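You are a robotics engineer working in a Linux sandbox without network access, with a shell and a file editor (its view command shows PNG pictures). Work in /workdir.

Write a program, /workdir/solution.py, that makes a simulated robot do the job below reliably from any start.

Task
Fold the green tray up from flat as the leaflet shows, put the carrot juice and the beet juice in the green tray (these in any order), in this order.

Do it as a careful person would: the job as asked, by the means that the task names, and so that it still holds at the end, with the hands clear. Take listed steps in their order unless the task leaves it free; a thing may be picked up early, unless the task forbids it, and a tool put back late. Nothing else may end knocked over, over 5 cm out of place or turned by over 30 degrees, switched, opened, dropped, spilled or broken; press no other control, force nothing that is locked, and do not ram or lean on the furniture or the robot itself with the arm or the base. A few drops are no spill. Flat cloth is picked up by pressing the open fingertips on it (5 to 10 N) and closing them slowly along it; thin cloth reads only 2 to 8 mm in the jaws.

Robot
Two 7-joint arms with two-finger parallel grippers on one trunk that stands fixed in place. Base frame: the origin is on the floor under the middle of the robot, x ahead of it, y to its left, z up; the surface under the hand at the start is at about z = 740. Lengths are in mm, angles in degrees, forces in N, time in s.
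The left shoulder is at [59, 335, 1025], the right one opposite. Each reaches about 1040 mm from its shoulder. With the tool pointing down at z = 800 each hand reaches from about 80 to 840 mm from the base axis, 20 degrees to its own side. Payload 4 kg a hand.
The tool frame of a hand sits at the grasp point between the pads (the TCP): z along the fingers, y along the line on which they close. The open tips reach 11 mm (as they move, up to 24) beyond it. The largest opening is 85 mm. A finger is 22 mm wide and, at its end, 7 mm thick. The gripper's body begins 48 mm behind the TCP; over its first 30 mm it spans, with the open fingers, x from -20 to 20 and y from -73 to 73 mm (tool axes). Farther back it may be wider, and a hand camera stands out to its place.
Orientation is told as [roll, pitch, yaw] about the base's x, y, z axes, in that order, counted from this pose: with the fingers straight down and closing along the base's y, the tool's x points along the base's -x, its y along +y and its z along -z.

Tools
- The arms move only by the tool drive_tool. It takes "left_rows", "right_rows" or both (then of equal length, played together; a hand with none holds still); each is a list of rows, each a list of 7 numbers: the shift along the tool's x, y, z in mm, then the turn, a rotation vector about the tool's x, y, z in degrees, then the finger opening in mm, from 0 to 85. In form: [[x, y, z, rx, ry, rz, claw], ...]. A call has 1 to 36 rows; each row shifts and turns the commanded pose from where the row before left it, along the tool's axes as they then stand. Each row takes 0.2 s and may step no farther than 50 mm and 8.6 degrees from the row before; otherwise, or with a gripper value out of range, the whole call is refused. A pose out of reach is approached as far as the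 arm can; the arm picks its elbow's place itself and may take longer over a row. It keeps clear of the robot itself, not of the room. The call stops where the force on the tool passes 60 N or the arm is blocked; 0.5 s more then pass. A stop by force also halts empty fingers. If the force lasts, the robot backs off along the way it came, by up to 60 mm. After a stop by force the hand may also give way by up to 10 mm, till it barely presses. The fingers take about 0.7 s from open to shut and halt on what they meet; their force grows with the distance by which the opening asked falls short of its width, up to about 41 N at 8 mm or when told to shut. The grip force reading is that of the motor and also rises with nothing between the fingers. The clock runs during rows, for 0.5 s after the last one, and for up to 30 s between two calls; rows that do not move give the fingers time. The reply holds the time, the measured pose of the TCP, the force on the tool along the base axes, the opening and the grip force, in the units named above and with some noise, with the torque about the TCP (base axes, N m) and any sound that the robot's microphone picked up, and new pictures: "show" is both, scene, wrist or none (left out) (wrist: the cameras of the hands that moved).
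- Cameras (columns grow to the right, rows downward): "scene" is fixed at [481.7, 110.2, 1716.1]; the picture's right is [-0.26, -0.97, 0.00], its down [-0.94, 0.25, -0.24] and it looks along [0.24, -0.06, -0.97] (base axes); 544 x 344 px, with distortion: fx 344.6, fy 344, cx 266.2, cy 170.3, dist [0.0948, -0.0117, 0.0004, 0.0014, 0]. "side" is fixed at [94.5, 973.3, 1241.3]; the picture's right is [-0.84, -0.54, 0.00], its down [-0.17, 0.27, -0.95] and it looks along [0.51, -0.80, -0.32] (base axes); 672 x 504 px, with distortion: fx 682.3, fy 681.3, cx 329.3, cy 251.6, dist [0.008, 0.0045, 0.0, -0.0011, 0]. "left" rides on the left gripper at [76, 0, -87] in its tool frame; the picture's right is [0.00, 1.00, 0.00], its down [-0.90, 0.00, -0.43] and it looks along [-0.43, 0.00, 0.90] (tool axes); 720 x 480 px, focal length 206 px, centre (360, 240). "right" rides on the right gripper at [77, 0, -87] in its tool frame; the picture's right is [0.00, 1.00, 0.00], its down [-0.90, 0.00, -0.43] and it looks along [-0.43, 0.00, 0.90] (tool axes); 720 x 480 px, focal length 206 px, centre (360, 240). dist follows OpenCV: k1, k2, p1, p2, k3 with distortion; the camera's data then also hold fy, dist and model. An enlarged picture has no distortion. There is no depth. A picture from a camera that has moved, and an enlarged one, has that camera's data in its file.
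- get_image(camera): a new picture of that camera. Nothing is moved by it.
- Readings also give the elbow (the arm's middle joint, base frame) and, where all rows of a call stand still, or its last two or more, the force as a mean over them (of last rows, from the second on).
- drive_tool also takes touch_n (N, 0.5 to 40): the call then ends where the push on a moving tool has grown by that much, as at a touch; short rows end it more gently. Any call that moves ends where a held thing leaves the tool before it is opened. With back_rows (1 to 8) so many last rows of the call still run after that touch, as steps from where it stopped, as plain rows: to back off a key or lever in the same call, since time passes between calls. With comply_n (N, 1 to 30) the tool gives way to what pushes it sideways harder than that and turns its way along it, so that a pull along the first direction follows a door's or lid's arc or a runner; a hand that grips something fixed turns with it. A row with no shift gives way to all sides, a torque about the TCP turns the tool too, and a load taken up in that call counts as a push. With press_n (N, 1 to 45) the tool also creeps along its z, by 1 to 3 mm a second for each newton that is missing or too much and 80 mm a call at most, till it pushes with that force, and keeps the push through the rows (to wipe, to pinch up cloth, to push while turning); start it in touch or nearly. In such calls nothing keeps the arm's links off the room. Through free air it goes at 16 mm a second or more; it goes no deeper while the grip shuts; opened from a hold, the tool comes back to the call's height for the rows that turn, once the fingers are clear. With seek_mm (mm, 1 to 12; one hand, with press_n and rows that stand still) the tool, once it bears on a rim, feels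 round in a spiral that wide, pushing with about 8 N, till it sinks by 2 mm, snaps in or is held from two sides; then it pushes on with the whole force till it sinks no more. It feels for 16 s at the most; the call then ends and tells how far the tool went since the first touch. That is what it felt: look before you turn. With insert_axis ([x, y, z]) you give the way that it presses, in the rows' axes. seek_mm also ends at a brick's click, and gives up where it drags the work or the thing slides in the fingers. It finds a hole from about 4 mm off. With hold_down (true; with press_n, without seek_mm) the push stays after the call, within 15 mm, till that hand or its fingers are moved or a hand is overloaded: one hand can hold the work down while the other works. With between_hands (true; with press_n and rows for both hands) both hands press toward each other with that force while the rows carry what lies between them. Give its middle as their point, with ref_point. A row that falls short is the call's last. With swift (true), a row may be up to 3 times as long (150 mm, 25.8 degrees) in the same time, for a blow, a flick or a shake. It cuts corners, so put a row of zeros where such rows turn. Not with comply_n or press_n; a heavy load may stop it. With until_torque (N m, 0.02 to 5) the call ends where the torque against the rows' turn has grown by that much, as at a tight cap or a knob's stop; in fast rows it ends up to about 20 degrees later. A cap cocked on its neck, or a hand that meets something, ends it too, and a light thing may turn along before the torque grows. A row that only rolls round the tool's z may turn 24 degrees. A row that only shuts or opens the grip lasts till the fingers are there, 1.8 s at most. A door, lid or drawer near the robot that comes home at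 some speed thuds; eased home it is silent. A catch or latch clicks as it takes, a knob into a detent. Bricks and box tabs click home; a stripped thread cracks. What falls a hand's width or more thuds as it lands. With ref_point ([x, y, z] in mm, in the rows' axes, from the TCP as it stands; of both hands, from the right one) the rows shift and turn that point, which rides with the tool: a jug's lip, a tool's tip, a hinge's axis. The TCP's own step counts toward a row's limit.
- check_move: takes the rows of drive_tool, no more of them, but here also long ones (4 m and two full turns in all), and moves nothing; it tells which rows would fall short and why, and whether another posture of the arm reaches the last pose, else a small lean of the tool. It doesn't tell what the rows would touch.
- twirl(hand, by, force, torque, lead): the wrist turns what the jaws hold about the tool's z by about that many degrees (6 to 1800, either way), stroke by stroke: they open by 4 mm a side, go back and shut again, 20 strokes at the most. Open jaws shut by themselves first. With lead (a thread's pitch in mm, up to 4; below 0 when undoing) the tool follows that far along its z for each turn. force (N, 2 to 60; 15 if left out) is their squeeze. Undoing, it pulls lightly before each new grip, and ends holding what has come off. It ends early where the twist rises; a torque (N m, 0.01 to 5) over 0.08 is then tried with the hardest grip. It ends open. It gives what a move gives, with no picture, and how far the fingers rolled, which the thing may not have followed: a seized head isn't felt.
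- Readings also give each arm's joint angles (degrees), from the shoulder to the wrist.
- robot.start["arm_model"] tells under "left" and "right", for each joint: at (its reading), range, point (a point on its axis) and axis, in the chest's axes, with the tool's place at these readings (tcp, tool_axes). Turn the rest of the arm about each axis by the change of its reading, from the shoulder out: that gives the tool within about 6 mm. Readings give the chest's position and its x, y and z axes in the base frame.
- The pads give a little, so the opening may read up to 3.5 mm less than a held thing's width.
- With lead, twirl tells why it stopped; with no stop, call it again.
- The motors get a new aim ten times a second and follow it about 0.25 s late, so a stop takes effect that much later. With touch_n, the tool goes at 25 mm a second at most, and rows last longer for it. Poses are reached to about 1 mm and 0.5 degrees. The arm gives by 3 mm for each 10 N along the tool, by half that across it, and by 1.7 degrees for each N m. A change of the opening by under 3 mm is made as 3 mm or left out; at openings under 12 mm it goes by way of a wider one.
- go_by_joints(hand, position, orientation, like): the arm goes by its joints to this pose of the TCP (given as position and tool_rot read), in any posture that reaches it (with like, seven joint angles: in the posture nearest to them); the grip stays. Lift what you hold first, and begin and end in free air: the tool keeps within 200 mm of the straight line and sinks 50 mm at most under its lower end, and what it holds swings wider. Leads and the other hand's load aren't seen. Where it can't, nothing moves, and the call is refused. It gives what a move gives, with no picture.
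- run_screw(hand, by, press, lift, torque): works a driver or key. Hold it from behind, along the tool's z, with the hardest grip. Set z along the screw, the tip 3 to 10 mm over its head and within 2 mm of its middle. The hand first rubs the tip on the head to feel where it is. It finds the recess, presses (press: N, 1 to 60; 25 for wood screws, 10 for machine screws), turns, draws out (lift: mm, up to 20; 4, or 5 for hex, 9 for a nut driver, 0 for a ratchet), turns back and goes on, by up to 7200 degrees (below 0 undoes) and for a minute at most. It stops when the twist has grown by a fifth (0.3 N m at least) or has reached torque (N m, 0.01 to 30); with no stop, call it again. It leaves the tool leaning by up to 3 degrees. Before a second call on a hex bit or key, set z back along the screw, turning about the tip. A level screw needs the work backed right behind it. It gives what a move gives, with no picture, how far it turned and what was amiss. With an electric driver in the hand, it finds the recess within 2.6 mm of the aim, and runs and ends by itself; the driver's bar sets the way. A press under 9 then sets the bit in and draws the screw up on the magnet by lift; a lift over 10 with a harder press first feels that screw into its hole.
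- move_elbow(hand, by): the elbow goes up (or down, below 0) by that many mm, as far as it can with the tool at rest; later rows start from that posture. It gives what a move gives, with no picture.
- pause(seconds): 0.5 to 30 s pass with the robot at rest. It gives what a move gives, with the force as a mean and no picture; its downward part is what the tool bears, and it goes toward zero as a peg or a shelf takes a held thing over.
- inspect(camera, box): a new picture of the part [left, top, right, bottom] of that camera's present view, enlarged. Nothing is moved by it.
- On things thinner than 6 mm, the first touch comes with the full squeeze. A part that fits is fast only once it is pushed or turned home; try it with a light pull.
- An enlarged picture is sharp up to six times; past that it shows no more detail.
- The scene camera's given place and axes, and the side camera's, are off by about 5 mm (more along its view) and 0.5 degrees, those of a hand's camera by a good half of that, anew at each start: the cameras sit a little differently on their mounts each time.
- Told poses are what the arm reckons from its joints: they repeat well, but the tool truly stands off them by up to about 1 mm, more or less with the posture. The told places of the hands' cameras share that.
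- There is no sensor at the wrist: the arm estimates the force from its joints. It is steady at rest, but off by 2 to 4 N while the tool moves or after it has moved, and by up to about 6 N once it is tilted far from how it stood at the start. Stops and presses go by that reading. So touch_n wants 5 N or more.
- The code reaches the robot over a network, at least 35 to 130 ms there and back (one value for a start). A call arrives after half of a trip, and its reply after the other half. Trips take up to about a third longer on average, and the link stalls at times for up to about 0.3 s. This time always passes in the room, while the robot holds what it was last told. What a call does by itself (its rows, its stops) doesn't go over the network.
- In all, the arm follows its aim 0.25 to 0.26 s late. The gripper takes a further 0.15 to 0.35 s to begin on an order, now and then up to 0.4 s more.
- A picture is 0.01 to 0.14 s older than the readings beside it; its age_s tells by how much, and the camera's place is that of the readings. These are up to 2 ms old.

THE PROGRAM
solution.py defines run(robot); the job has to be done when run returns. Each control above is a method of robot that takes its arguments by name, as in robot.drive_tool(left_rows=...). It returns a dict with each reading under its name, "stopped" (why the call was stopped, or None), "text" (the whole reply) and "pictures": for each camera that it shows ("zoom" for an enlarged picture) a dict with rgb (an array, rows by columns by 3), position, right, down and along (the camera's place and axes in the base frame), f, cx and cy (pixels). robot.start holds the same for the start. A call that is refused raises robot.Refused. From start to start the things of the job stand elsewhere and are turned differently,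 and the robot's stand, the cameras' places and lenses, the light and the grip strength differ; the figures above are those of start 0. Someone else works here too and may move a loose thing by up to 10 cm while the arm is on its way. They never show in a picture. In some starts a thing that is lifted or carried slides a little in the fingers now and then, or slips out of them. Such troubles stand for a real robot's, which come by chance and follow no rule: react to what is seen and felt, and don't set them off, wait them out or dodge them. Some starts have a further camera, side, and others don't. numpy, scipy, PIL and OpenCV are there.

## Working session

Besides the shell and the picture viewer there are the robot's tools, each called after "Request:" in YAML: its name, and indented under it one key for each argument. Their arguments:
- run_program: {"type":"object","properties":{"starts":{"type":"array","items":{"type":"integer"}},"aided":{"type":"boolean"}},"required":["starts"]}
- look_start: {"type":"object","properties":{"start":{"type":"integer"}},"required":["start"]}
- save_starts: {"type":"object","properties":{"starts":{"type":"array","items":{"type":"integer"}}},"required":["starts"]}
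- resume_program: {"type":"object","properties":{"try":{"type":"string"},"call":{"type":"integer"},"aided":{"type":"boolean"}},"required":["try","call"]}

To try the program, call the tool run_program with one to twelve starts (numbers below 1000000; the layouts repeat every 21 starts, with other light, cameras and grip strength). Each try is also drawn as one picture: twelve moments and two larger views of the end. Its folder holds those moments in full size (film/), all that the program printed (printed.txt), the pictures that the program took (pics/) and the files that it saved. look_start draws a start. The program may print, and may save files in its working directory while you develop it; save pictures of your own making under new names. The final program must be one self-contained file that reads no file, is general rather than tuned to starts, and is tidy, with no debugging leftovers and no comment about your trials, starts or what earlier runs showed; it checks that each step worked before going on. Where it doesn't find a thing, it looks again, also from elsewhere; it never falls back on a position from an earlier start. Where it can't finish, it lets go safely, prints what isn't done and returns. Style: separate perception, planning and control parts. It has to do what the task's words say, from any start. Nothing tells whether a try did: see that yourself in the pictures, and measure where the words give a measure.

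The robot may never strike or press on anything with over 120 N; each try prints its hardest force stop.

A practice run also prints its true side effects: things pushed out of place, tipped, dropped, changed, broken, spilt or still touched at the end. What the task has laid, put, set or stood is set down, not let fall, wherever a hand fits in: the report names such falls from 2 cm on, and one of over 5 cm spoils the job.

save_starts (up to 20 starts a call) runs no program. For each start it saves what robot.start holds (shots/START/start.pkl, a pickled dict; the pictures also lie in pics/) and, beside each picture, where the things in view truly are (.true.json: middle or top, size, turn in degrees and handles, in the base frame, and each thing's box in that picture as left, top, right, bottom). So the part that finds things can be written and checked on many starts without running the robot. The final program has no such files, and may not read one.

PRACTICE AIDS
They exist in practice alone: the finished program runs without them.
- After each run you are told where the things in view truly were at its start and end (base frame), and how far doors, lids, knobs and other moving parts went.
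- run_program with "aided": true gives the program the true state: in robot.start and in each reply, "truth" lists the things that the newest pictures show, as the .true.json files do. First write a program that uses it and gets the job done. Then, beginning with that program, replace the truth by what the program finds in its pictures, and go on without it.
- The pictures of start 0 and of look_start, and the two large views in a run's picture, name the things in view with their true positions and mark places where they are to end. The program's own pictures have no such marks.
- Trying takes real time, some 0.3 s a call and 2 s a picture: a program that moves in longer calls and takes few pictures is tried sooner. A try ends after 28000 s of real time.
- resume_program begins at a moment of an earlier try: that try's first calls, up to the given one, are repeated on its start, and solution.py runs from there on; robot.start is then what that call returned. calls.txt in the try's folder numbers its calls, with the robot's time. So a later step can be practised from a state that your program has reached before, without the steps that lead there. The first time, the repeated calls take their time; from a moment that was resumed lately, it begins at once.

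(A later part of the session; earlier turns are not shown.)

```bash
cd /workdir; cat src/30_steps.py src/31_room.py
```

```text
# ======================================================================== planning: the folding steps
# All poses here are in the tray's frame; side +1 is its right end or its far wall.

# pace: mm a row; limit: the upward force that ends the step; until: the opening for which it is repeated
Stroke = namedtuple("Stroke", "poses pace limit until", defaults=[np.inf, np.inf])
Grip = namedtuple("Grip", "hand pose depth")        # a hand that presses the floor down
Stance = namedtuple("Stance", "hand axes holder")


def hand_at(side):
    return HANDS[side > 0]


def end_holder(side):
    """The other hand presses the floor with parted fingers, leaning away from the end at this side."""
    return Grip(hand_at(-side), tips_at(-35 * side * U, tool_axes(side * U, -side * U, 25), 30), 7)


class Flap:
    """Poses of the fingers that push a flap which is hinged on the floor."""

    def __init__(self, crease, outward, length, axes):
        self.crease, self.outward, self.length, self.axes = crease, outward, length, axes

    def at(self, out, height):
        """The pads' leading edge this far outside the crease and this high."""
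        return tips_at(self.crease + (out + PAD_HALF_WIDTH) * self.outward + height * Z, self.axes, 20)

    def arc(self, width, height, angles):
        return [self.at(width * cos(a), height * sin(a)) for a in angles]

    def prise(self, push, attempt):
        """Presses against the flap's edge and lifts it by friction, twice, to get under it."""
        outside = self.length + 6 + 1.5 * min(attempt, 2)
        strokes = [Stroke([self.at(outside, 70), self.at(outside, 8)], 30, 15)]
        for depth in (push - 1, push):
            strokes += [Stroke([self.at(outside, 6)] + [self.at(outside, -1.5)] * 2
                               + [self.at(self.length - depth, -1.5)], 3),
                        Stroke([self.at(self.length - depth, 4.5)], 2)]
        return strokes


def choices(key, *angles):
    return [{key: angle} for angle in range(*angles)]


class Step:
    """A fold: the shape that it should leave (result), others that it may leave (outcomes), and its strokes."""

    needs = ()          # steps that have to hold good whenever this one is tried
    tries = 6
    sound = ""          # what has to be heard if it works

    def passable(self, tray):
        """Whether the job can go on once all tries are spent."""
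        return self.done(tray)


class RaiseWall(Step):
    """Folds a long wall well past upright, so that it springs back to upright."""

    def __init__(self, side):
        self.side, self.key = side, ("wall", side)
        self.name = f"raise the {'far' if side > 0 else 'near'} wall"
        ears = [("ear", end, side) for end in (-1, 1)]      # pressing the wall flat bends them outwards
        self.result = {self.key: 87.0} | dict.fromkeys(ears, -37.0)
        self.outcomes = [choices(self.key, 0, 130, 6)] + [choices(ear, -60, 1, 10) for ear in ears]

    def done(self, tray):
        return tray[self.key] > 81

    def stances(self):
        across = 34 if self.side < 0 else -26       # clear of this wall's ears, and of the near wall once it stands
        for end in (1, -1):
            hold = tips_at(np.array([-28 * end, across, 0]), tool_axes(-V, -end * U, 35), 0)
            for camera in (-V, V):
                yield Stance(hand_at(end), tool_axes(camera), Grip(hand_at(-end), hold, 13))

    def strokes(self, stance, tray, attempt):
        along = 24 * U if stance.hand == "right" else -24 * U
        flap, push = Flap(along + self.side * HALF_WIDTH * V, self.side * V, WALL, stance.axes), 4 + min(attempt, 2)
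        upright = [flap.at((WALL - push) * cos(a), 51 * sin(a) - (a - 35) / 4) for a in range(35, 91, 5)]
        over = [flap.at(41 * cos(a), 41 * sin(a) + 1 - cos(a)) for a in range(100, 171, 10)]
        return flap.prise(push, attempt) + [
            Stroke(flap.arc(WALL - push, 51, np.arange(8, 30, 3.3)), 3.2),
            Stroke(upright + over, 8),
            Stroke([flap.at(-42, -2)], 4),
            Stroke(over[:2:-1], 12),
            Stroke(over[2::-1] + [flap.at(8, 40)], 3),
            Stroke([flap.at(20, 45), flap.at(25, 90)], 15)]


class TurnEar(Step):
    """Sweeps an ear inwards, well past square, with the shut fingers."""

    def __init__(self, end, side):
        self.end, self.side, self.key = end, side, ("ear", end, side)
        self.name = f"turn in the {'far' if side > 0 else 'near'} {hand_at(end)} ear"
        self.result = {self.key: 86.0}
        self.outcomes = [choices(self.key, -70, 91, 8), choices(("wall", side), 60, 95, 4)]

    def done(self, tray):
        return tray[self.key] > 60

    def stances(self):
        for camera in (-V, V):
            yield Stance(hand_at(self.end), tool_axes(camera), end_holder(self.end))

    def strokes(self, stance, tray, attempt):
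        hinge = np.array([self.end * EAR_CREASE, self.side * (HALF_WIDTH + 1), 0])

        def behind(angle, height=12.0, gap=1.0):
            ear, face = (self.end * cos(a) * U - self.side * sin(a) * V for a in (angle, angle + 90))
            pad = np.abs(face @ stance.axes[:, :2]) @ [PAD_HALF_WIDTH, PAD_THICKNESS]
            return tips_at(hinge + 33 * ear - (pad + gap) * face + height * Z, stance.axes, 0)

        start = -55 - 8 * min(attempt, 2)
        flat = [behind(150 + 5 * i, 12 + 2.5 * i) for i in range(5)]    # higher up, the wall can give way
        return [Stroke([behind(start, 80, 9), behind(start, gap=9)], 20, 12),
                Stroke([behind(a) for a in np.linspace(start, 138, 17)] + flat + flat[-1:], 10),
                Stroke(flat[::-2] + [behind(a) for a in np.linspace(138, 60, 8)] + [behind(55, 90)], 15)]


class SquareWall(Step):
    """Pushes a wall back upright; turning the ears drags it outwards, which lifts their tops."""

    tries = 2

    def __init__(self, end, side):
        self.end, self.side, self.key = end, side, ("wall", side)
        self.name = f"square the {'far' if side > 0 else 'near'} wall"
        self.result = {self.key: 87.0}
        self.outcomes = [choices(self.key, 60, 95, 4)]

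    def done(self, tray):
        return tray[self.key] > 85

    def passable(self, tray):
        return True

    def stances(self):
        for camera in (-V, V):
            yield Stance(hand_at(self.end), tool_axes(camera), end_holder(self.end))

    def strokes(self, stance, tray, attempt):
        flap = Flap(self.end * 55 * U + self.side * HALF_WIDTH * V, self.side * V, WALL, stance.axes)
        return [Stroke([flap.at(26, 90), flap.at(26, 40)], 25, 12),
                Stroke([flap.at(-3 - min(attempt, 2), 40)] * 2, 4),
                Stroke([flap.at(8, 40)], 2),
                Stroke([flap.at(20, 90)], 25)]


class EndStep(Step):
    """What the steps at an end have in common."""

    def __init__(self, end, verb, shape):
        self.end = end
        self.name = f"{verb} the {hand_at(end)} end"
        self.result = end_shape(end, *shape)
        bends = ((0, 0), (10, 10), (28, 2), (50, 5), (35, 40), (35, 70), (80, 10), (83, 96))
        self.outcomes = [[end_shape(end, outer, *bend) for outer in range(0, 91, 10) for bend in bends]]

    def angles(self, tray):
        return np.array([tray[kind, self.end] for kind in END_PANELS])

    def edge(self, tray):
        """How far out from its crease and how high the flap's free edge stands."""
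        slopes, lengths = np.cumsum(self.angles(tray)), list(END_PANELS.values())
        return cos(slopes) @ lengths, sin(slopes) @ lengths

    def curled(self, tray):
        return self.angles(tray).sum() > 115


class RaiseEnd(EndStep):
    """Bends an end flap up, so that it stays raised."""

    def __init__(self, end):
        super().__init__(end, "raise", (32.0, 20.0, 3.0))

    def done(self, tray):
        return self.edge(tray)[1] > 56 or self.curled(tray)

    def stances(self):
        for camera in (-U, U):
            yield Stance(hand_at(self.end), tool_axes(self.end * camera), end_holder(self.end))

    def strokes(self, stance, tray, attempt):
        flap, push = Flap(self.end * HALF_LENGTH * U, self.end * U, END_FLAP, stance.axes), 3.3 + min(attempt, 2)
        out, height = self.edge(tray)
        if height < 20:
            strokes = flap.prise(push, attempt) + [
                Stroke(flap.arc(END_FLAP - push, 106, np.arange(3.8, 20.1, 1.6)), 3.2),
                Stroke(flap.arc(END_FLAP - push, 104, range(22, 51, 2)), 4)]
        else:
            chord, slope = np.hypot(out, height), np.degrees(np.arctan2(height, out))
            strokes = [Stroke([flap.at(out + 10, 100), flap.at(out + 10, height - 12)], 30, 15),
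                       Stroke([flap.at(chord * cos(a) - push, chord * sin(a) - 10)
                               for a in np.linspace(slope, 56, 12)], 4)]
        return strokes + [Stroke([flap.at(50, 86), flap.at(30, 86), flap.at(10, 82), flap.at(-3, 82)], 7),
                          Stroke([flap.at(50, 60), flap.at(95, 55), flap.at(100, 120)], 20)]


class PinchStep(EndStep):
    """A step in which the fingers stand astride an end."""

    def stances(self):
        for camera in (-V, V):
            yield Stance(hand_at(self.end), tool_axes(camera), end_holder(self.end))

    def astride(self, stance, inner, height, opening=36):
        """The inner finger's pad this far from the tray's middle."""
        return tips_at(self.end * (inner + opening / 2) * U + height * Z, stance.axes, opening)


class RollEnd(PinchStep):
    """One finger rolls the raised flap over the ears; both then pinch it till its tabs catch."""

    def __init__(self, end):
        super().__init__(end, "lock", LOCKED_END)
        self.result["seated", end] = False
        self.needs = [SquareWall(end, -1), SquareWall(end, 1), RaiseEnd(end)]

    def done(self, tray):
        return tray.locked(self.end)

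    def strokes(self, stance, tray, attempt):
        at = partial(self.astride, stance)
        if self.curled(tray):       # push the outer wall up and drag over its top
            upright = [at(100 + 52 * cos(a), 52 * sin(a) - 9) for a in range(30, 91, 10)]
            strokes = [Stroke([at(162, 120), at(162, 17)], 30, 12), Stroke(upright, 6),
                       Stroke([at(99, 50), at(95, 53), at(90, 53.5), at(80, 52), at(70, 50, 44)], 3, 22)]
        else:                       # push the whole flap upright, then bend it over
            upright = [at(180, 48), at(170, 60), at(158, 71), at(130, 80), at(97, 84, 50)]
            strokes = [Stroke([at(196, 120), at(196, 42)], 30, 12), Stroke(upright, 17),
                       Stroke([at(95 - 34 * sin(a), 55 + 34 * cos(a), 50) for a in range(15, 91, 15)], 10, 15)]
        down = [(60, 45, 48), (57, 38, 38), (57, 32, 36), (63, 25, 30), (69, 19, 24)]
        pinch = [at(75, 11, 18)] * 3 + [at(87, height, 0) for height in (11, 11, 12, 13, 14, 15, 16, 16, 16, 14)]
        return strokes + [*[Stroke([at(*place)] * 2, 5, 18) for place in down],
                          Stroke(pinch, 6, until=10),
                          Stroke([at(77, 15, 21)] * 4 + [at(77, 90, 21)], 25)]


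class SeatEnd(PinchStep):
    """Pinches a locked end once more, so that its tabs drop into their slots, and presses them home."""

    tries, sound = 3, "click"

    def __init__(self, end):
        super().__init__(end, "seat", LOCKED_END)
        self.result["seated", end] = True
        self.needs = [RollEnd(end)]

    def done(self, tray):
        return tray.locked(self.end) and tray["seated", self.end]

    def passable(self, tray):
        return tray.locked(self.end)

    def strokes(self, stance, tray, attempt):
        at = partial(self.astride, stance)
        return [Stroke([at(76, 80, 24), at(76, 45, 24)], 18, 12),
                Stroke([at(76, 14, 24)], 16, 12),
                Stroke([at(88, height, 0) for height in (14, 14, 14, 14, 14, 12, 10)], 6, until=10),
                Stroke([at(77, 12, 21)] * 5 + [at(77, 70, 21)] + [at(88, 64, 0)] * 4, 25),
                Stroke([at(88, 49, 0)] * 2 + [at(88, 58, 0)], 3)]


def folding_steps():
    """The leaflet's order: long walls, ears, then the ends."""
    steps = [RaiseWall(side) for side in (-1, 1)] + [TurnEar(end, side) for end in (1, -1) for side in (-1, 1)]
    for end in (-1, 1):
        roll = RollEnd(end)
        steps += [*roll.needs, roll, SeatEnd(end)]
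    return steps

# ======================================================================== planning: reach and room
# A margin is the least of the mm of reach, degrees of joint travel and mm of room to spare.

AMPLE, ENOUGH = 14.0, 4.0
SWIVELS = (25.0, 12.0, 38.0)


def stacked(poses):
    return Pose(np.array([p.point for p in poses]), np.array([p.axes for p in poses]), max(p.opening for p in poses))


def placed(route, origins, axes):
    """A stacked route in the tray's frame as it lies in the base frame for each of many places."""
    return Pose(origins[:, None] + route.point @ axes.swapaxes(1, 2), axes[:, None] @ route.axes, route.opening)


def arm_margins(hand, route):
    """For each swivel of the elbow, the arm's margin along a stacked route."""
    margins = []
    for rank, swivel in enumerate(SWIVELS):
        joints, reach = arm_posture(hand, route, swivel)
        travel = (JOINT_LIMITS - np.abs(joints)).min(-1) - 6 - 2 * rank
        wraps = np.ptp(joints[..., 6], axis=-1) > 200
        margins.append(np.minimum(np.minimum(travel, reach).min(-1) - 100 * wraps, 2 * AMPLE - rank))
    return np.array(margins)


def margin(hand, route, obstacles):
    centres, radii = hand_spheres(route)
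    distances = [obstacle.distance(centres) for obstacle in obstacles] + [distance_to_parked(other_hand(hand), centres)]
    return np.minimum(arm_margins(hand, route).max(0), (np.min(distances, 0) - radii).min((-1, -2)))


def within_reach(hand, pose):
    """The pose, drawn level towards the shoulder if it lies too far out."""
    inwards = unit((SHOULDER * MIRROR[hand] - pose.point) * [1, 1, 0])
    for _ in range(40):
        if arm_posture(hand, pose, SWIVELS[0])[1] > AMPLE:
            break
        pose = pose._replace(point=pose.point + 5 * inwards)
    return pose


def outermost(poses):
    """Those poses of a route that lie farthest out, low and high, in eight directions."""
    points = np.array([pose.point for pose in poses])
    directions = [heading(a) + rise * Z for a, rise in grid(np.arange(0, 360, 45), [-0.3, 0.3])]
    chosen = []
    for index in sorted({int((points @ direction).argmax()) for direction in directions}):
        if all(np.linalg.norm(points[index] - points[other]) > 12 for other in chosen):
            chosen.append(index)
    return [poses[index] for index in chosen]


def work_poses(step, stance):
    """The poses of a step's first go."""
    return [pose for stroke in step.strokes(stance, Tray(0.0, {}), 0) for pose in stroke.poses]


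def slide_grips():
    """Open fingers that press on the floor's middle."""
    return [Grip(hand, tips_at(np.zeros(3), tool_axes(camera), 85), 4) for camera in (-V, V) for hand in HANDS]


class Sites:
    """Many places for the tray at once, rated for the work that is to be done there."""

    def __init__(self, places, table, obstacles):
        self.places, self.table, self.obstacles = places, table, obstacles
        self.origins = np.column_stack([places[:, :2], np.full(len(places), table.level)])
        self.axes = turn(Z, places[:, 2])

    def only(self, keep):
        return Sites(self.places[keep], self.table, self.obstacles)

    def points(self, points):
        return self.origins[:, None] + np.asarray(points) @ self.axes.swapaxes(1, 2)

    def hand_margin(self, hand, poses):
        return margin(hand, placed(stacked(poses), self.origins, self.axes), self.obstacles)

    def card_room(self, tray):
        rim = self.points(tray.rim(20.0))
        return np.min([obstacle.distance(rim).min(-1) for obstacle in self.obstacles], 0)

    def footing(self):
        return self.table.inside(self.points(PANELS["floor"].outline)).min(-1)

    def stance_margin(self, step, stance):
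        poses = work_poses(step, stance)
        margins = [self.hand_margin(stance.hand, outermost(poses)),
                   self.hand_margin(stance.holder.hand, [stance.holder.pose])]
        scraping = [p.point + side * (p.opening + PAD_THICKNESS) / 2 * p.axes[:, 1] for p in poses for side in (-1, 1)
                    if p.point[2] < finger_reach(p.opening) and np.hypot(*p.point[:2]) > 90]
        if scraping:        # the pads must not catch on the table's edge
            inside = self.table.inside(self.points(scraping))
            margins.append(np.maximum(inside.min(-1) + 8, -inside.max(-1) - PAD_HALF_WIDTH - 2))
        return np.min(margins, 0)

    def stance_margins(self, step):
        """One row for each of the step's stances; earlier ones are slightly preferred."""
        return np.array([np.minimum(self.stance_margin(step, stance), AMPLE) - 0.3 * rank
                         for rank, stance in enumerate(step.stances())])


def site_of(tray, table, obstacles):
    return Sites(tray.place[None], table, obstacles)


def choose_stance(step, site, attempt=0):
    """The best stance and its margin; after every second failed attempt, the next best that has enough."""
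    margins = site.stance_margins(step)[:, 0]
    chosen = np.argsort(-margins)[attempt // 2 % max((margins > ENOUGH).sum(), 1)]
    return list(step.stances())[chosen], margins[chosen]


def choose_slide(steps, tray, table, obstacles):
    """Where to slide the tray for the next steps and with which grip; None to leave it.

    A place is rated by the margin of the next step; what later steps lack there, which would
    call for a further slide, and the length of the slide count against it.
    """
    here = site_of(tray, table, obstacles)
    shifts = grid(np.arange(-180, 181, 12), np.arange(-180, 181, 12), np.arange(-30, 31, 5))
    shifts = shifts[np.abs(shifts[:, 2]) <= np.hypot(*shifts[:, :2].T) / 5]    # it turns only while it slides
    sites = Sites(tray.place + shifts, table, obstacles)
    sites = sites.only((np.abs(sites.places[:, 2] + 90) < 65) & (np.hypot(*shifts[:, :2].T) < 190)
                       & (np.abs(sites.places[:, 1]) < 220) & (np.abs(sites.places[:, 0] - 540) < 150)
                       & (sites.footing() > ENOUGH) | ~shifts.any(1))
    room = min(here.card_room(tray)[0] - 2, 10)
    for share in (1, 0.75, 0.5, 0.25, 0.1):
        way = Sites(tray.place + share * (sites.places - tray.place), table, obstacles)
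        sites = sites.only(way.card_room(tray) > room)
    grips = slide_grips()
    slides = np.array([np.minimum(here.hand_margin(grip.hand, [grip.pose]), sites.hand_margin(grip.hand, [grip.pose]))
                       for grip in grips]).clip(None, AMPLE)
    moves = (sites.places - tray.place) * [1, 1, 2]
    moved = moves.any(1)
    rating = np.where(moved, np.minimum(slides.max(0), ENOUGH) - ENOUGH - 2 - np.linalg.norm(moves, axis=1) / 60, 0)
    rating += np.minimum(sites.footing(), AMPLE) / 4
    alive = np.ones(len(rating), bool)
    for order, step in enumerate(steps):
        margins = sites.only(alive).stance_margins(step).max(0)
        lack = AMPLE - margins + 2 * np.maximum(ENOUGH - margins, 0)
        rating[alive] -= lack if order == 0 else np.minimum(lack, 20) * 0.6 * 0.9 ** order
        alive &= rating > rating[alive].max() - 40
    best = np.flatnonzero(alive)[rating[alive].argmax()]
    return (sites.places[best], grips[slides[:, best].argmax()]) if moved[best] else None
```

```bash
cd /workdir; cat src/32_bottles.py src/40_arms.py
```

```text
# ======================================================================== planning: the bottles

GRIP_HEIGHT = 90.0          # above the bottle's foot, just under its shoulder
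APPROACH = 110.0            # the hand comes in along its fingers from this far back
GRIP_OPENING, RELEASE_OPENING = 2 * BOTTLE_RADIUS - 9, 72.0
HOPELESS = -30.0            # a grasp or a spot that is rated lower is not tried

Grasp = namedtuple("Grasp", "hand angle lean camera")   # the wrist leans from the bottle's axis towards a side


def grasp_pose(grasp, bottle, opening=85.0):
    side = bottle.sides(grasp.angle)
    fingers = -cos(grasp.lean) * bottle.axis - sin(grasp.lean) * side
    camera = grasp.camera * (sin(grasp.lean) * bottle.axis - cos(grasp.lean) * side)
    axes = np.column_stack([camera, np.cross(fingers, camera), fingers])
    return Pose(bottle.foot + GRIP_HEIGHT * bottle.axis, axes, opening)


def route_margin(hand, poses, obstacles, level):
    route = stacked(poses)
    centres, radii = hand_spheres(route)
    return min(margin(hand, route, obstacles), (centres[..., 2] - radii).min() - level + 5, AMPLE)


def standing_room(spot, obstacles):
    """How far a bottle at a spot would stand from the other one and from the table's edge."""
    return min(thing.distance(spot.middle) if isinstance(thing, Bottle) else thing.inside(spot.foot)
               for thing in obstacles) - BOTTLE_RADIUS


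def choose_set_down(grasp, held, tray, obstacles):
    """The spot in the tray and the grasp's angle there, with their rating."""
    choices = []
    for u, v in grid([-47, 47], [-14, 0, 14]):
        spot = Bottle(tray.origin + tray.axes @ [u, v, CARD], Z)
        room = standing_room(spot, obstacles)
        for angle in np.arange(0, 360, 20) if room > 3 else ():
            turned = grasp._replace(angle=angle)
            pose = grasp_pose(turned, spot, RELEASE_OPENING)
            route = [pose, pose.shifted(80 * Z), pose.drawn_back(60), pose.drawn_back(APPROACH)]
            spare = min(route_margin(grasp.hand, route, obstacles + [tray], tray.level), room)
            distance, swing = held.gap(pose)
            choices.append((spare - swing / 30 - distance / 200 - abs(v) / 14, turned, spot))
    return max(choices, key=lambda choice: choice[0], default=(-np.inf, None, None))


def choose_grasp(bottle, tray, obstacles, failed):
    """The best grasp of a bottle from which it can also be stood in the tray, with its rating."""
    if bottle.upright:
        ways = [(angle, lean, 1) for angle, lean in grid(np.arange(0, 360, 15), [15, 30, 45, 58, 70])]
    else:
        ways = grid([-25, 0, 25], [45, 60, 75, 87], [1, -1])
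    rated = []
    for grasp in (Grasp(hand, *way) for hand in HANDS for way in ways):
        pose = grasp_pose(grasp, bottle)
        route = [pose, pose.shifted(80 * Z), pose.drawn_back(APPROACH / 2), pose.drawn_back(APPROACH)]
        comfort = (arm_margins(grasp.hand, stacked(route)).max() - abs(grasp.lean - 42)) / 10 - 3 * failed.count(grasp)
        rated.append((route_margin(grasp.hand, route, obstacles + [tray], tray.level) + comfort, grasp))
    rated.sort(key=lambda pair: -pair[0])
    return max(((rating + choose_set_down(grasp, grasp_pose(grasp, bottle), tray, obstacles)[0] - AMPLE, grasp)
                for rating, grasp in rated[:12]), key=lambda pair: pair[0])


def carry_route(hand, start, end, level, obstacles):
    """The lowest level way from start to end that takes the hand and its bottle clear of things."""
    for height in (78, 115, 160):
        ends = [within_reach(hand, pose.at_least(level + GRIP_HEIGHT + height)) for pose in (start, end)]
        way = stacked([ends[0].towards(ends[1], share) for share in np.linspace(0, 1, 12)])
        load = way.point[:, None] - np.outer([GRIP_HEIGHT - BOTTLE_RADIUS, 0], Z)
        room = min(obstacle.distance(load).min() for obstacle in obstacles) - BOTTLE_RADIUS
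        if min(room, margin(hand, way, obstacles)) > ENOUGH:
            break
    return ends

# ======================================================================== control: the arms

MOST_ROWS = 36
CROSSING = 210.0            # height over the table at which the hands travel


def in_steps(start, poses, pace, swing):
    """The way through the poses, cut into steps no longer than pace and swing."""
    steps = []
    for pose in poses:
        distance, angle = start.gap(pose)
        count = max(int(np.ceil(max(distance / pace, angle / swing) - 1e-6)), 1)
        steps += [start.towards(pose, (i + 1) / count) for i in range(count)]
        start = pose
    return steps


def row_between(a, b):
    turned = Rotation.from_matrix(a.axes.T @ b.axes).as_rotvec(degrees=True)
    return [float(value) for value in (*a.axes.T @ (b.point - a.point), *turned, b.opening)]


class Arms:
    """Moves the hands through poses given in the base frame."""

    def __init__(self, robot):
        self.robot, self.reading = robot, robot.start
        self.aim = {hand: self.pose(hand) for hand in HANDS}
        self.level = STATED_LEVEL
        self.pressing = {}          # the pose that keeps a hand pressing on the tray's floor
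        self.heard = ""

    def pose(self, hand):
        return measured_pose(self.reading, hand)

    def upward_force(self, hand):
        return self.reading[hand + "_force"][2]

    def aim_where_it_is(self, hand):
        self.aim[hand] = self.pose(hand).opened(self.aim[hand].opening)

    def drive(self, hand, steps, **options):
        """One call; returns why it was stopped, if it was."""
        rows = [row_between(a, b) for a, b in zip([self.aim[hand]] + steps, steps)]
        self.reading = self.robot.drive_tool(**{hand + "_rows": rows}, **options)
        self.aim[hand] = steps[-1]
        self.heard += "".join(re.findall(r"heard:(.*)", self.reading["text"]))
        stopped = self.reading["stopped"]
        if "out of reach" in self.reading["text"]:
            self.aim_where_it_is(hand)
        if stopped:                 # a stop relaxes both hands
            for either in HANDS:
                self.aim_where_it_is(either)
            for holder, pose in self.pressing.items():
                if holder != hand:
                    self.drive(holder, in_steps(self.aim[holder], [pose], 5, 3)[:MOST_ROWS])
        return stopped

    def follow(self, hand, poses, pace=45.0, swing=8.0, laden=False, **options):
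        """Drives through the poses; card that springs away from an unladen hand is no reason to stop."""
        for _ in range(12):
            steps = in_steps(self.aim[hand], poses, pace, swing)
            stopped, done = self.drive(hand, steps[:MOST_ROWS], **options), MOST_ROWS
            if stopped and (laden or "left the tool" not in stopped):
                raise Setback(stopped)
            if stopped:
                row = re.search(r"row (\d+)", stopped)
                done = min(int(row[1]) if row else MOST_ROWS, len(steps) - 1)
            poses = steps[done:]
            if not poses:
                return
        raise Setback("the hand does not get on")

    def perform(self, hand, stroke):
        for _ in range(4):
            self.follow(hand, stroke.poses, stroke.pace)
            if self.pose(hand).opening <= stroke.until:
                break
        if self.upward_force(hand) > stroke.limit:
            raise Setback("the fingers bear on something")

    def feel(self, hand, pose, force):
        """Moves slowly towards a pose; True if the hand touched something on the way."""
        stopped = self.drive(hand, in_steps(self.aim[hand], [pose], 10, 3)[:MOST_ROWS], touch_n=force)
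        return bool(stopped) and "left the tool" not in stopped

    def set_opening(self, hand, opening):
        self.follow(hand, [self.aim[hand].opened(opening)] * 2)

    def rise(self, hand):
        self.pressing.pop(hand, None)
        if self.aim[hand].point[2] < self.level + CROSSING - 15:
            way = [self.aim[hand].at_least(self.level + height) for height in (110, 160, CROSSING)]
            self.follow(hand, way[:1] + [within_reach(hand, pose) for pose in way[1:]], 35)

    def travel(self, hand, pose, route=()):
        """Goes high over the table to above a pose, in a posture that suits the route from there on."""
        self.rise(hand)
        pose = within_reach(hand, pose.at_least(self.level + CROSSING))
        swivel = SWIVELS[arm_margins(hand, stacked([pose, *route])).argmax()]
        posture = arm_posture(hand, pose, swivel)[0]
        free = self.aim[hand].point[2] > self.level + CROSSING - 20      # a change of posture swings the hand about
        if free and np.abs(posture - self.reading[hand + "_joint angles"])[[2, 4, 6]].max() > 35:
            self.change_posture(hand, pose, posture)
        self.follow(hand, [pose] * 2)
        self.aim_where_it_is(hand)
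        self.confirm(hand, pose)

    def confirm(self, hand, pose):
        distance, angle = self.aim[hand].gap(pose)
        if distance > 20 or angle > 5:
            raise Setback("the hand fell short of its pose")

    def change_posture(self, hand, pose, posture):
        try:
            self.reading = self.robot.go_by_joints(hand=hand, position=pose.point.tolist(), like=posture.tolist(),
                                                   orientation=reading_from_axes(pose.axes).tolist())
        except self.robot.Refused:
            return
        self.aim_where_it_is(hand)

    def park(self, hand):
        spot = parking_pose(hand, self.aim[hand].opening)
        if np.linalg.norm(self.aim[hand].point - spot.point) > 30:
            self.travel(hand, spot)

    def press(self, hand, pose, depth):
        """Comes down on the tray's floor and keeps pressing on it."""
        self.follow(hand, [pose.shifted(75 * Z)])
        if self.feel(hand, pose.shifted(10 * Z), 9):
            raise Setback("something is in the way of the floor")
        self.follow(hand, [pose.shifted(-depth * Z)] * 2, 4)
        self.pressing[hand] = self.aim[hand]
        if self.upward_force(hand) < 3:
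            raise Setback("the floor was not felt")
```

```bash
cd /workdir; cat src/50_job.py; cat dev/e_loop.py; cat dev/dbg.py
```

```text
# ======================================================================== the job

def watch_pose(hand, axes, opening):
    """In the tray's frame: from here a hand's camera sees its own half of the tray."""
    camera, side = axes[:, 0], 1 if hand == "right" else -1
    return Pose(side * (70 + 50 * abs(camera[0])) * U - 55 * camera + CROSSING * Z, axes, opening)


class Job:
    def __init__(self, robot):
        self.arms = Arms(robot)
        self.eyes = Eyes(robot, self.arms)
        self.steps = folding_steps()
        self.holder = None
        self.settled = False        # whether the tray has been given a place to be folded at
        self.filled = []            # the juices that stood in the tray at the last look

    # ------------------------------------------------------------ looking

    def clear_hands(self):
        for hand in sorted(HANDS, key=lambda hand: hand in self.arms.pressing):
            self.arms.park(hand)
        self.holder = None

    def watch(self, hand, axes, opening=20):
        self.arms.travel(hand, self.eyes.tray.to_base(watch_pose(hand, axes, opening)))

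    def look(self, hands, outcomes=()):
        """Updates tray and bottles from the scene camera and the cameras of these hands."""
        heights = {hand: camera_point(self.arms.pose(hand))[2] - self.arms.level for hand in hands}
        views = [self.eyes.close_up()] + [self.eyes.view(hand) for hand in hands if heights[hand] > 115]
        self.eyes.track_bottles(views)
        if not self.eyes.track_tray(views, outcomes):
            self.look_afresh(outcomes)
            raise Setback("the tray was not where it had been")

    def look_afresh(self, outcomes=()):
        """Looks at the whole table from above, and if need be from the hands; returns the juices that were seen."""
        self.clear_hands()
        views = [self.eyes.view("scene")]
        for hand in (None, *HANDS):
            if hand:
                self.watch(hand, tool_axes(-V))
                views.append(self.eyes.view(hand))
                self.arms.park(hand)
            seen = self.eyes.track_bottles(views)
            found = self.eyes.track_tray(views, outcomes)
            if found and len(seen) == len(JUICES) and all(bottle.upright for bottle in self.eyes.bottles.values()):
                break
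        if not found:
            raise GiveUp("the tray cannot be made out any more")
        return seen

    def survey(self):
        """Finds the blank, feels for the table, calibrates the cameras on the blank and maps the table."""
        eyes = self.eyes
        for attempt in range(6):
            try:
                self.clear_hands()
                if eyes.find_blank([eyes.view(name) for name in (("scene", *HANDS) if attempt % 2 else ("scene",))]):
                    views = self.views_of_blank()
                    if eyes.calibrate(views, 0.8 - 0.07 * attempt):
                        eyes.map_table(views)
                        return
            except Setback as setback:
                print(f"Could not survey the table yet: {setback}.")
        raise GiveUp("the green blank was not found")

    def views_of_blank(self):
        """Two views from each hand, the nearer of which also feels for the table, and one from above."""
        eyes, views = self.eyes, []
        farther, nearer = sorted(HANDS, key=lambda hand: eyes.tray["y"] * MIRROR[hand][1])
        for hand in (farther, nearer):
            for camera in (U * MIRROR[hand][1], -V):
                self.watch(hand, tool_axes(camera), 0)
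                views.append(eyes.view(hand))
            if hand == nearer:
                if not eyes.find_blank(views[-1:]):
                    raise Setback("the blank is not where it was")
                self.feel_level(hand)
            self.arms.park(hand)
        return views + [eyes.close_up()]

    def feel_level(self, hand):
        arms, eyes = self.arms, self.eyes
        floor = eyes.tray.to_base(tips_at(np.zeros(3), tool_axes(-V), 0))
        arms.follow(hand, [within_reach(hand, floor.shifted(height * Z)) for height in (150, 70)])
        if not arms.feel(hand, arms.aim[hand].shifted(-150 * Z), 8):
            raise Setback("the table was not felt")
        arms.level = arms.pose(hand).point[2] - finger_reach(0) - CARD
        eyes.tray = Tray(arms.level, eyes.tray.values)

    # ------------------------------------------------------------ folding

    def site(self):
        return site_of(self.eyes.tray, self.eyes.table, self.eyes.obstacles())

    def take_hold(self, grip):
        """Presses the floor down, after a last look from just above it."""
        arms, eyes = self.arms, self.eyes
        arms.park(other_hand(grip.hand))
        self.holder = None
        pose = eyes.tray.to_base(grip.pose)
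        arms.travel(grip.hand, pose, [pose])
        arms.follow(grip.hand, [within_reach(grip.hand, pose.shifted(130 * Z))])
        self.look([grip.hand])
        if pose.gap(eyes.tray.to_base(grip.pose))[0] > 12:
            raise Setback("the tray has been moved")
        arms.press(grip.hand, eyes.tray.to_base(grip.pose), grip.depth)
        self.holder = grip

    def holds(self, grip):
        if self.holder is None or self.holder.hand != grip.hand or max(self.holder.pose.gap(grip.pose)) > 1:
            return False
        miss = self.arms.pose(grip.hand).point - self.eyes.tray.to_base(grip.pose).point
        return np.hypot(*miss[:2]) < 9 and self.arms.upward_force(grip.hand) > 8

    def slide(self, place, grip):
        self.take_hold(grip)
        tray = self.eyes.tray
        move = (place - tray.place) * [1.17, 1.17, 1.7]     # the fingers slip on the card
        aim = tray.changed(dict(zip(PLACE, tray.place + np.clip(move, [-250, -250, -36], [250, 250, 36]))))
        self.arms.follow(grip.hand, [aim.to_base(grip.pose).shifted(-grip.depth * Z)] * 2, 8, 3)
        self.holder = None
        self.eyes.tray = tray.changed(dict(zip(PLACE, place)))
        self.watch(grip.hand, grip.pose.axes, grip.pose.opening)
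        self.look([grip.hand])

    def make_room(self, step, attempt):
        """Slides the tray till the step has the reach and room that it needs; the first slide looks far ahead."""
        steps = [step] + [later for later in self.steps if later is not step]
        wanted = AMPLE - 2 if attempt == 3 else ENOUGH
        for _ in range(4):
            if self.settled and choose_stance(step, self.site())[1] > wanted:
                break
            slide = choose_slide(steps, self.eyes.tray, self.eyes.table, self.eyes.obstacles())
            if slide:
                self.slide(*slide)
            self.settled = True
            if not slide:
                break
        stance, spare = choose_stance(step, self.site(), attempt)
        if spare < -12:
            raise GiveUp(f"there is no room to {step.name}")
        return stance

    def work(self, step, stance, attempt):
        """One go at a step, with a look before and after it."""
        arms, eyes, hand = self.arms, self.eyes, stance.hand
        strokes = step.strokes(stance, eyes.tray, attempt)
        opening = strokes[0].poses[0].opening
        fresh = not self.holds(stance.holder)
        if fresh:
            self.take_hold(stance.holder)
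        arms.travel(hand, eyes.tray.to_base(watch_pose(hand, stance.axes, opening)),
                    [eyes.tray.to_base(pose) for pose in outermost(work_poses(step, stance))])
        if fresh:
            self.look(HANDS)
            if not self.holds(stance.holder):
                raise Setback("the floor is not held as it should be")
        tray, arms.heard = eyes.tray, ""
        try:
            arms.follow(hand, [within_reach(hand, tray.to_base(strokes[0].poses[0]).at_least(tray.level + 170))])
            for stroke in strokes:
                arms.perform(hand, stroke._replace(poses=[tray.to_base(pose) for pose in stroke.poses]))
            if step.sound not in arms.heard:
                raise Setback(f"no {step.sound} was heard")
            eyes.tray = tray.changed(step.result)
        except Setback:
            arms.set_opening(hand, max(opening, arms.aim[hand].opening))    # let go of what may be pinched
            raise
        finally:
            self.watch(hand, stance.axes, arms.aim[hand].opening)
            self.look(HANDS, step.outcomes)

    def achieve(self, step):
        for attempt in range(step.tries):
            if step.done(self.eyes.tray):
                return
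            try:
                for needed in step.needs:
                    self.make_room(step, attempt)
                    self.achieve(needed)
                self.work(step, self.make_room(step, attempt), attempt)
            except Setback as setback:
                print(f"Could not {step.name} yet: {setback}.")
        if not step.passable(self.eyes.tray):
            raise GiveUp(f"it was not possible to {step.name}")

    def fold(self):
        while self.steps:
            self.achieve(self.steps[0])
            self.steps.pop(0)

    # ------------------------------------------------------------ filling

    def holding_bottle(self, hand):
        return GRIP_OPENING + 2.5 < self.arms.pose(hand).opening < 2 * BOTTLE_RADIUS + 6

    def pick_up(self, juice, grasp):
        """Closes in on a bottle, looking at it twice on the way, and grips it."""
        arms, eyes, hand = self.arms, self.eyes, grasp.hand
        pose = grasp_pose(grasp, eyes.bottles[juice])
        arms.travel(hand, pose.drawn_back(APPROACH), [pose])
        try:
            for back, tolerance in ((APPROACH, 20), (45, 10)):
                arms.follow(hand, [pose.drawn_back(back)] * 2, 25)
                seen = eyes.track_bottles([eyes.close_up(), eyes.view(hand)])
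                pose, before = grasp_pose(grasp, eyes.bottles[juice]), pose
                if juice not in seen or max(pose.gap(before)) > tolerance:
                    raise Setback("it is not where it was")
            arms.follow(hand, [pose.drawn_back(40)], 12)
            if arms.feel(hand, pose, 14):
                raise Setback("something is in the fingers' way")
            arms.set_opening(hand, GRIP_OPENING)
            if not self.holding_bottle(hand):
                raise Setback("the fingers did not shut on its body")
        except Setback:
            arms.set_opening(hand, 85)
            arms.follow(hand, [arms.aim[hand].drawn_back(60)], 20)
            raise

    def carry(self, juice, hand, goal):
        """Takes the held bottle to above a pose; if it has to be tipped on the way, it swings wide and goes higher."""
        arms = self.arms
        lifted, over = carry_route(hand, arms.aim[hand], goal, arms.level, self.eyes.obstacles(but=juice))
        arms.follow(hand, [arms.aim[hand].at_least(arms.level + GRIP_HEIGHT + 20), lifted], 15, laden=True)
        if angle_between(lifted.axes[2], over.axes[2]) > 30:
            high = arms.level + CROSSING + 70
            arms.follow(hand, [within_reach(hand, lifted.at_least(high))], 25, laden=True)
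            arms.travel(hand, over.at_least(high), [over, goal])
        arms.follow(hand, [over], 25, 6, laden=True)
        arms.confirm(hand, over)
        if not self.holding_bottle(hand):
            raise Setback("it slipped out of the fingers")

    def bring_over_tray(self, juice, grasp):
        """Carries the bottle over a free spot, following the tray if that is moved; returns the pose for the spot."""
        arms, eyes, hand = self.arms, self.eyes, grasp.hand
        for _ in range(3):
            tray = eyes.tray
            rating, turned, spot = choose_set_down(grasp, arms.aim[hand], tray, eyes.obstacles(but=juice))
            if rating < HOPELESS:
                break
            goal = grasp_pose(turned, spot, GRIP_OPENING)
            self.carry(juice, hand, goal)
            eyes.bottles[juice] = Bottle(arms.aim[hand].point - GRIP_HEIGHT * Z, Z)
            views = [eyes.close_up(), eyes.view(other_hand(hand))]
            eyes.track_bottles(views, but=juice)
            eyes.track_tray(views)
            if np.abs(eyes.tray.place - tray.place).max() < 12:
                return goal._replace(point=eyes.tray.origin + eyes.tray.axes @ tray.local(goal.point))
        raise Setback("there is no good spot for it")

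    def set_down(self, hand, pose):
        """Lowers the bottle till it bears on something, and lets go if that is at the right height."""
        arms = self.arms
        arms.follow(hand, [pose.at_least(arms.aim[hand].point[2])], 25, 6, laden=True)
        height = np.inf
        for force in (6, 8, 10):    # a touch high up counts only if it is felt there again
            touched = arms.feel(hand, pose.shifted(-8 * Z), force)
            height, before = arms.pose(hand).point[2] - pose.point[2], height
            if not touched or height < 5 or before - height < 3:
                break
        if not self.holding_bottle(hand):
            raise Setback("it slipped out of the fingers")
        if height > 35:
            raise Setback("something is in the way under it")
        arms.set_opening(hand, RELEASE_OPENING)
        arms.follow(hand, [arms.aim[hand].drawn_back(APPROACH)], 20)

    def move_bottle(self, juice, grasp):
        """Stands a bottle in the tray, or else puts it back where it was."""
        arms, hand = self.arms, grasp.hand
        self.pick_up(juice, grasp)
        start, bottle = arms.aim[hand], self.eyes.bottles[juice]
        try:
            goal = self.bring_over_tray(juice, grasp)
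            self.set_down(hand, goal)
            bottle = Bottle(goal.point - GRIP_HEIGHT * Z, Z)
        except Setback:
            if self.holding_bottle(hand):
                self.put_back(juice, hand, start)
            else:
                arms.set_opening(hand, RELEASE_OPENING)
            raise
        finally:
            self.eyes.bottles[juice] = bottle

    def put_back(self, juice, hand, pose):
        try:
            self.carry(juice, hand, pose)
            self.set_down(hand, pose)
        except Setback as setback:
            if self.holding_bottle(hand):
                raise GiveUp(f"the {juice} juice cannot be set down") from setback

    def fill(self):
        eyes, tried = self.eyes, []
        for _ in range(10):
            try:
                self.filled = []
                seen = self.look_afresh()
                self.filled = [juice for juice in seen if eyes.tray.holds(eyes.bottles[juice])]
                choices = [(*choose_grasp(eyes.bottles[juice], eyes.tray, eyes.obstacles(but=juice), tried), juice)
                           for juice in seen if juice not in self.filled]
                if not choices:
                    return
                rating, grasp, juice = max(choices, key=lambda choice: choice[0])
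                if rating < HOPELESS:
                    raise GiveUp(f"the {juice} juice cannot be reached")
                tried.append(grasp)
                self.move_bottle(juice, grasp)
                tried.clear()
            except Setback as setback:
                print(f"Could not put the juice in the tray yet: {setback}.")

    def unfinished(self):
        return [step.name for step in self.steps] + [f"put the {juice} juice in the tray"
                                                     for juice in JUICES if juice not in self.filled]


def run(robot):
    job = Job(robot)
    try:
        job.survey()
        job.fold()
        job.fill()
    except (GiveUp, robot.Refused) as trouble:
        print(f"Stopped: {trouble}.")
    try:
        job.clear_hands()
    except (Setback, robot.Refused) as trouble:
        print(f"The hands are not clear: {trouble}.")
    unfinished = job.unfinished()
    print("Not done: " + "; ".join(unfinished) + "." if unfinished else "The tray is folded and holds both juices.")
SAVE=False
def EDIT(s):
    a=s.arms; e=s.eyes; s.fill(); rng=np.random.default_rng(SEED)
    for i in range(CYCLES):
        j=JUICES[i%2]; s.look_afresh(); b=e.bottles[j]; obs=e.obstacles(but=j); ok=False; bad=[]
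        for _ in range(6):
            g=choose_grasp(b,e.tray,obs,bad)[1]; bad+=[g]*5
            for _ in range(1500):
                foot=np.array([rng.uniform(550,860),rng.uniform(-200,300),a.level]); d=rng.uniform(0,360)
                if MODE=='wall':
                    u=np.sign(e.tray.local(b.foot)[0])*rng.uniform(10,70); foot=e.tray.origin+e.tray.axes@[u,rng.uniform(32,78),0]; d=0
                    goal=grasp_pose(g,Bottle(foot,Z),GRIP_OPENING); ok=True; break
                pts=foot+np.outer([0,80,160],heading(d))
                if e.table.inside(pts).min()<70 or e.table.distance(pts+20*Z).min()<55 or e.tray.distance(pts+20*Z).min()<60 or np.abs(e.tray.local(pts)[:,1]).min()<60: continue
                g2=g._replace(angle=g.angle+rng.uniform(-70,70))
                goal=grasp_pose(g2,Bottle(foot,Z),GRIP_OPENING); rim=foot+24*heading(d); R=turn(np.cross(Z,heading(d)),26)
                tip=Pose(rim+R@(goal.point-rim)+2*Z,R@goal.axes,GRIP_OPENING)
                if route_margin(g.hand,[goal,goal.shifted(80*Z),tip,tip.drawn_back(120)],obs+[e.tray],a.level)>4: ok=True; break
            if ok: break
        if not ok: LOG('no case'); continue
        try:
            s.pick_up(j,g); s.carry(j,g.hand,goal)
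            if MODE!='wall': a.follow(g.hand,[goal.shifted(2*Z),tip],8,4)
            a.set_opening(g.hand,85); a.follow(g.hand,[a.aim[g.hand].drawn_back(120)],20); a.robot.pause(seconds=8)
        except Setback as x: LOG('harness',x); a.set_opening(g.hand,85)
        s.clear_hands(); a.robot.get_image(camera='scene'); t=SPY.truth[j+' juice']; LOG('CASE',i,j,t['centre'],e.tray.local(np.array(t['centre'])),'tilt',t['tilt'],'dir',round(d))
        try: s.fill()
        except GiveUp as x: LOG('GIVEUP',x)
        s.clear_hands(); a.robot.get_image(camera='scene'); LOG('RESULT',[(e.tray.local(np.array(SPY.truth[k+' juice']['centre'])).round(),SPY.truth[k+' juice']['tilt']) for k in JUICES],s.filled,e.tray.place)
        if len(s.filled)<2: break
    raise SystemExit


# ======================================================================== development wrapper (not part of the final file)
import pickle, time, traceback
np.set_printoptions(precision=1, suppress=True, linewidth=200)
class Spy:
    def __init__(s, robot):
        s._r=robot; s.start=robot.start; s.Refused=robot.Refused; s.n=0; s.truth={}; s.last=robot.start; s.pics=[]; s.note(robot.start)
    flip=None
    def note(s,r):
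        for t in r.get('truth') or []:
            if t['name']=='green tray' and s.flip is None: s.flip=t['yaw']%360<180
        for t in r.get('truth') or []:
            n=t['name']
            if s.flip: n=' '.join({'left':'right','right':'left','front':'back','back':'front'}.get(w,w) for w in n.split())
            s.truth[n]=t
    def __getattr__(s, name):
        f=getattr(s._r,name)
        def g(**k):
            try: r=f(**k)
            except s.Refused as e: LOG('REFUSED',name,str(e)[:200]); raise
            s.n+=1; s.last=r if 'clock' in r else s.last
            s.note(r)
            for l in r['text'].split('\n'):
                if 'out of reach' in l or any(w in l.lower() for w in('click','sound','thud','crack','heard','microphone')): LOG('  TEXT',l[:170])
            if r['stopped'] and 'as much as was asked' not in r['stopped']: LOG('  STOP',r['stopped'][:90])
            return r
        return g
SPY=None
LOGF=None
def LOG(*a): _print(f'[{SPY.n}|{SPY.last.get("clock",0):.0f}]',*a,file=LOGF,flush=True)
import builtins; _print=builtins.print
def print(*a,**k): LOG('PRINT',*a); _print(*a,**k)
NAMES={('wall',-1):'front wall',('wall',1):'back wall'}
for su,e in((-1,'left'),(1,'right')):
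    NAMES.update({('ear',su,-1):e+' front ear',('ear',su,1):e+' back ear',('outer',su):e+' outer wall',('top',su):e+' wall top',('inner',su):e+' inner wall'})
short=lambda n:''.join(w[0] for w in n.split()).upper()
SHOWN={}
def state(eyes):
    T=SPY.truth; t=eyes.tray; out=f'{t.place}'
    g=T.get('green tray')
    if g: out+=f' err{t.place-[*g["centre"][:2],(g["yaw"]+180)%180-180]}'
    for k,n in NAMES.items():
        tr=T.get('green tray '+n,{}).get('now'); cur=(t[k],tr or 0)
        if max(abs(a-b) for a,b in zip(cur,SHOWN.get(k,(0,0))))>3.5:
            SHOWN[k]=cur; out+=f' {short(n)}={t[k]:.0f}'+(f'/{tr:.0f}' if tr is not None else '')
    return out
def wrap(cls,name,before=None,after=None):
    f=getattr(cls,name)
    def g(self,*a,**k):
        if before: before(self,*a,**k)
        r=f(self,*a,**k)
        if after: after(self,r,*a,**k)
        return r
    setattr(cls,name,g)
DATA=[]
def keep(kind,eyes,views,**k):
    if SAVE:
        pickle.dump(dict(kind=kind,level=eyes.tray.level,tray=eyes.tray.values,bottles={j:tuple(b) for j,b in eyes.bottles.items()},truth=dict(SPY.truth),
            views=[(v.camera.name,v.camera.mount,v.camera.cast,{**v.picture,'rgb':cv2.imencode('.png',v.picture['rgb'])[1]},v.reading) for v in views],**k),open(f'look_{SPY.n:03d}_{kind}.pkl','wb'))
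SAVE=True
wrap(View,'__init__',after=lambda s,r,c,p,reading:setattr(s,'reading',{k:v for k,v in reading.items() if k.startswith(HANDS)}))
wrap(Eyes,'calibrate',before=lambda s,v,l:keep('cal',s,v),after=lambda s,r,v,l:LOG('calibrate',r,f'level {s.tray.level:.1f}',[round(agreement([x],s.tray),2) for x in v],state(s)))
wrap(Eyes,'track_tray',before=lambda s,v,o=():keep('tray',s,v,outcomes=o),after=lambda s,r,v,o=():(o or not r or agreement(v,s.tray)<.85 or VERBOSE) and LOG(' tray',f'{agreement(v,s.tray):.2f}',state(s)))
VERBOSE=False
wrap(Eyes,'map_table',after=lambda s,r,v:(pickle.dump((s.table.things,s.table.edges),open('table.pkl','wb')),LOG('edges',[(round(float(azimuth(n))),round(float(o))) for n,o in s.table.edges])))
SEENB={}
def bots(s,r,v,but=None):
    for j in JUICES:
        b=s.bottles.get(j); t=SPY.truth.get(j+' juice')
        if b is None: LOG(' bottle',j,'unknown'); continue
        e=b.middle[:2]-t['centre'][:2] if t else np.zeros(2)
        if j not in SEENB or np.linalg.norm(SEENB[j]-b.middle)>8 or np.linalg.norm(e)>8:
            SEENB[j]=b.middle; LOG(' bottle',j,j in r,b.middle,'' if b.upright else 'LYING',f'like {likeness([BottleView(x,j) for x in v],b):.2f}',*([e,t['tilt']] if t else []))
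wrap(Eyes,'track_bottles',before=lambda s,v,but=None:JOB.steps or keep('bottle',s,v),after=bots)
wrap(Job,'slide',before=lambda s,p,g:LOG('slide',s.eyes.tray.place,'->',p,g.hand),after=lambda s,r,p,g:LOG(' slid',state(s.eyes)))
FORCES=[]; NOW=''
def wb(s,step,st,a):
    global NOW; NOW=step.name; FORCES.clear(); LOG(step.name,st.hand[0],st.axes[:2,0].round().astype(int),f'try {a}' if a else '',f'm{choose_stance(step,s.site())[1]:.0f}')
wrap(Job,'work',before=wb,after=lambda s,r,step,st,a:FORCE and LOG('  F',' '.join(FORCES)))
FORCE=False
wrap(Arms,'follow',after=lambda s,r,h,p,pace=45,*a,**k:pace<20 and FORCES.append(f'{np.hypot(*s.reading[h+"_force"][:2]):.0f},{s.reading[h+"_force"][2]:.0f}'))
wrap(Job,'pick_up',before=lambda s,j,g:LOG('pick',j,g),after=lambda s,r,j,g:LOG(' grip',s.arms.pose(g.hand).opening,s.arms.reading[g.hand+'_grasp_force']))
wrap(Job,'move_bottle',after=lambda s,r,j,g:LOG(' placed',s.eyes.tray.local(s.eyes.bottles[j].foot)))
def inhand(s,r,j,g):
    v=s.eyes.view(g.hand); keep('held',s.eyes,[v,s.eyes.close_up()],juice=j,grasp=tuple(g)); t=SPY.truth.get(j+' juice'); p=s.arms.pose(g.hand)
    if t: LOG(' held',np.array(t['centre'])-(p.point-(GRIP_HEIGHT-66)*Z),t['tilt'],p.opening)
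wrap(Job,'bring_over_tray',after=inhand)
wrap(Arms,'feel',after=lambda s,r,h,p,f:JOB.steps or LOG(' feel',r,f'{s.pose(h).point[2]-p.point[2]-8:.1f}',s.reading[h+'_force']))
def jinit(s,r,robot):
    global JOB; JOB=s
wrap(Job,'__init__',after=jinit)
RESUME=None; EDIT=None
_survey=Job.survey
def survey(s):
    if not RESUME: return _survey(s)
    d=pickle.load(open('/workdir/runs/'+RESUME[0],'rb')); e=s.eyes
    import glob
    for f in sorted(glob.glob('/workdir/runs/'+RESUME[0].split('/')[0]+'/look_*_tray.pkl'))[:7]+['/workdir/runs/'+RESUME[0]]:
        for name,mount,cast,pic,reading in pickle.load(open(f,'rb'))['views']: e.cameras[name].mount=mount; e.cameras[name].cast=cast
    e.tray=Tray(d['level'],d['tray']); s.arms.level=d['level']; e.bottles={j:Bottle(*b) for j,b in d['bottles'].items()}
    v=e.view('scene'); e.table=Table(v,[],e.tray); e.table.things&=e.table.chart.lay(v,v.covered)==0; e.table.leave_out(e.bottles.values())
    tf='/workdir/runs/'+RESUME[0].split('/')[0]+'/table.pkl'
    import os
    if os.path.exists(tf): e.table.things,e.table.edges=pickle.load(open(tf,'rb')); e.table.leave_out([])
    pickle.dump((e.table.things,e.table.edges),open('table.pkl','wb'))
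    s.steps=s.steps[RESUME[1]:]; s.settled=True
    if s.steps:
        for h in HANDS:
            if s.arms.upward_force(h)>10:
                g=next(s.steps[0].stances()).holder
                if g.hand==h and s.arms.pose(h).gap(e.tray.to_base(g.pose))[1]<5: s.holder=g; s.arms.aim[h]=s.arms.pressing[h]=s.arms.aim[h].shifted(-s.arms.upward_force(h)/3*Z).opened(g.pose.opening)
    s.look([h for h in HANDS if s.arms.pose(h).point[0]>430],d.get('outcomes',()))
    if EDIT: EDIT(s)
Job.survey=survey
TRACE=()
def trace(s,r,h,p,pace=45,*a,**k):
    if pace<30 and JOB.steps and any(w in NOW for w in TRACE):
        t=SPY.truth; t0=dict(SHOWN2); out=''
        for k_,n in NAMES.items():
            v=t.get('green tray '+n,{}).get('now')
            if v is not None and abs(v-SHOWN2.get(n,0))>1: SHOWN2[n]=v; out+=f' {short(n)}={v:.0f}'
        q=s.pose(h); LOG('   ',JOB.eyes.tray.local(q.point+q.axes[:,2]*finger_reach(q.opening)).round().astype(int),f'op{q.opening:.0f} g{s.reading[h+"_grasp_force"]:.0f} F',(JOB.eyes.tray.axes.T@s.reading[h+'_force']).round().astype(int),*([s.reading[other_hand(h)+'_force']] if BOTH else []),out)
SHOWN2={}; BOTH=False
def peek(s,r,h,p,pace=45,*a,**k):
    if pace<30 and JOB.steps and any(w in NOW for w in TRACE): SPY.get_image(camera=h)
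wrap(Arms,'follow',after=peek); wrap(Arms,'follow',after=trace)
FINE=0; STOP_AFTER=None
_follow=Arms.follow
def fine(s,h,p,pace=45.,swing=8.,laden=False,**k):
    if FINE and pace<20 and JOB.steps and any(w in NOW for w in TRACE):
        st=in_steps(s.aim[h],p,pace,swing)
        for i in range(0,len(st),FINE): _follow(s,h,st[i:i+FINE],pace,swing,laden,**k)
    else: _follow(s,h,p,pace,swing,laden,**k)
Arms.follow=fine
NWORK=[0]
def wa(s,r,step,st,a):
    NWORK[0]+=1
    if STOP_AFTER and NWORK[0]>=STOP_AFTER: raise SystemExit
wrap(Job,'work',after=wa)
_run=run
def run(robot):
    global SPY,LOGF
    SPY=Spy(robot); t=time.time(); LOGF=open('log.txt','w')
    try: _run(SPY)
    except SystemExit: pass
    except Exception: print(traceback.format_exc())
    if 'truth' in robot.start:
        SPY.get_image(camera='scene'); SHOWN.clear()
    LOG('end',state(JOB.eyes),f'real {time.time()-t:.0f}s cpu {time.process_time():.0f}s')
```

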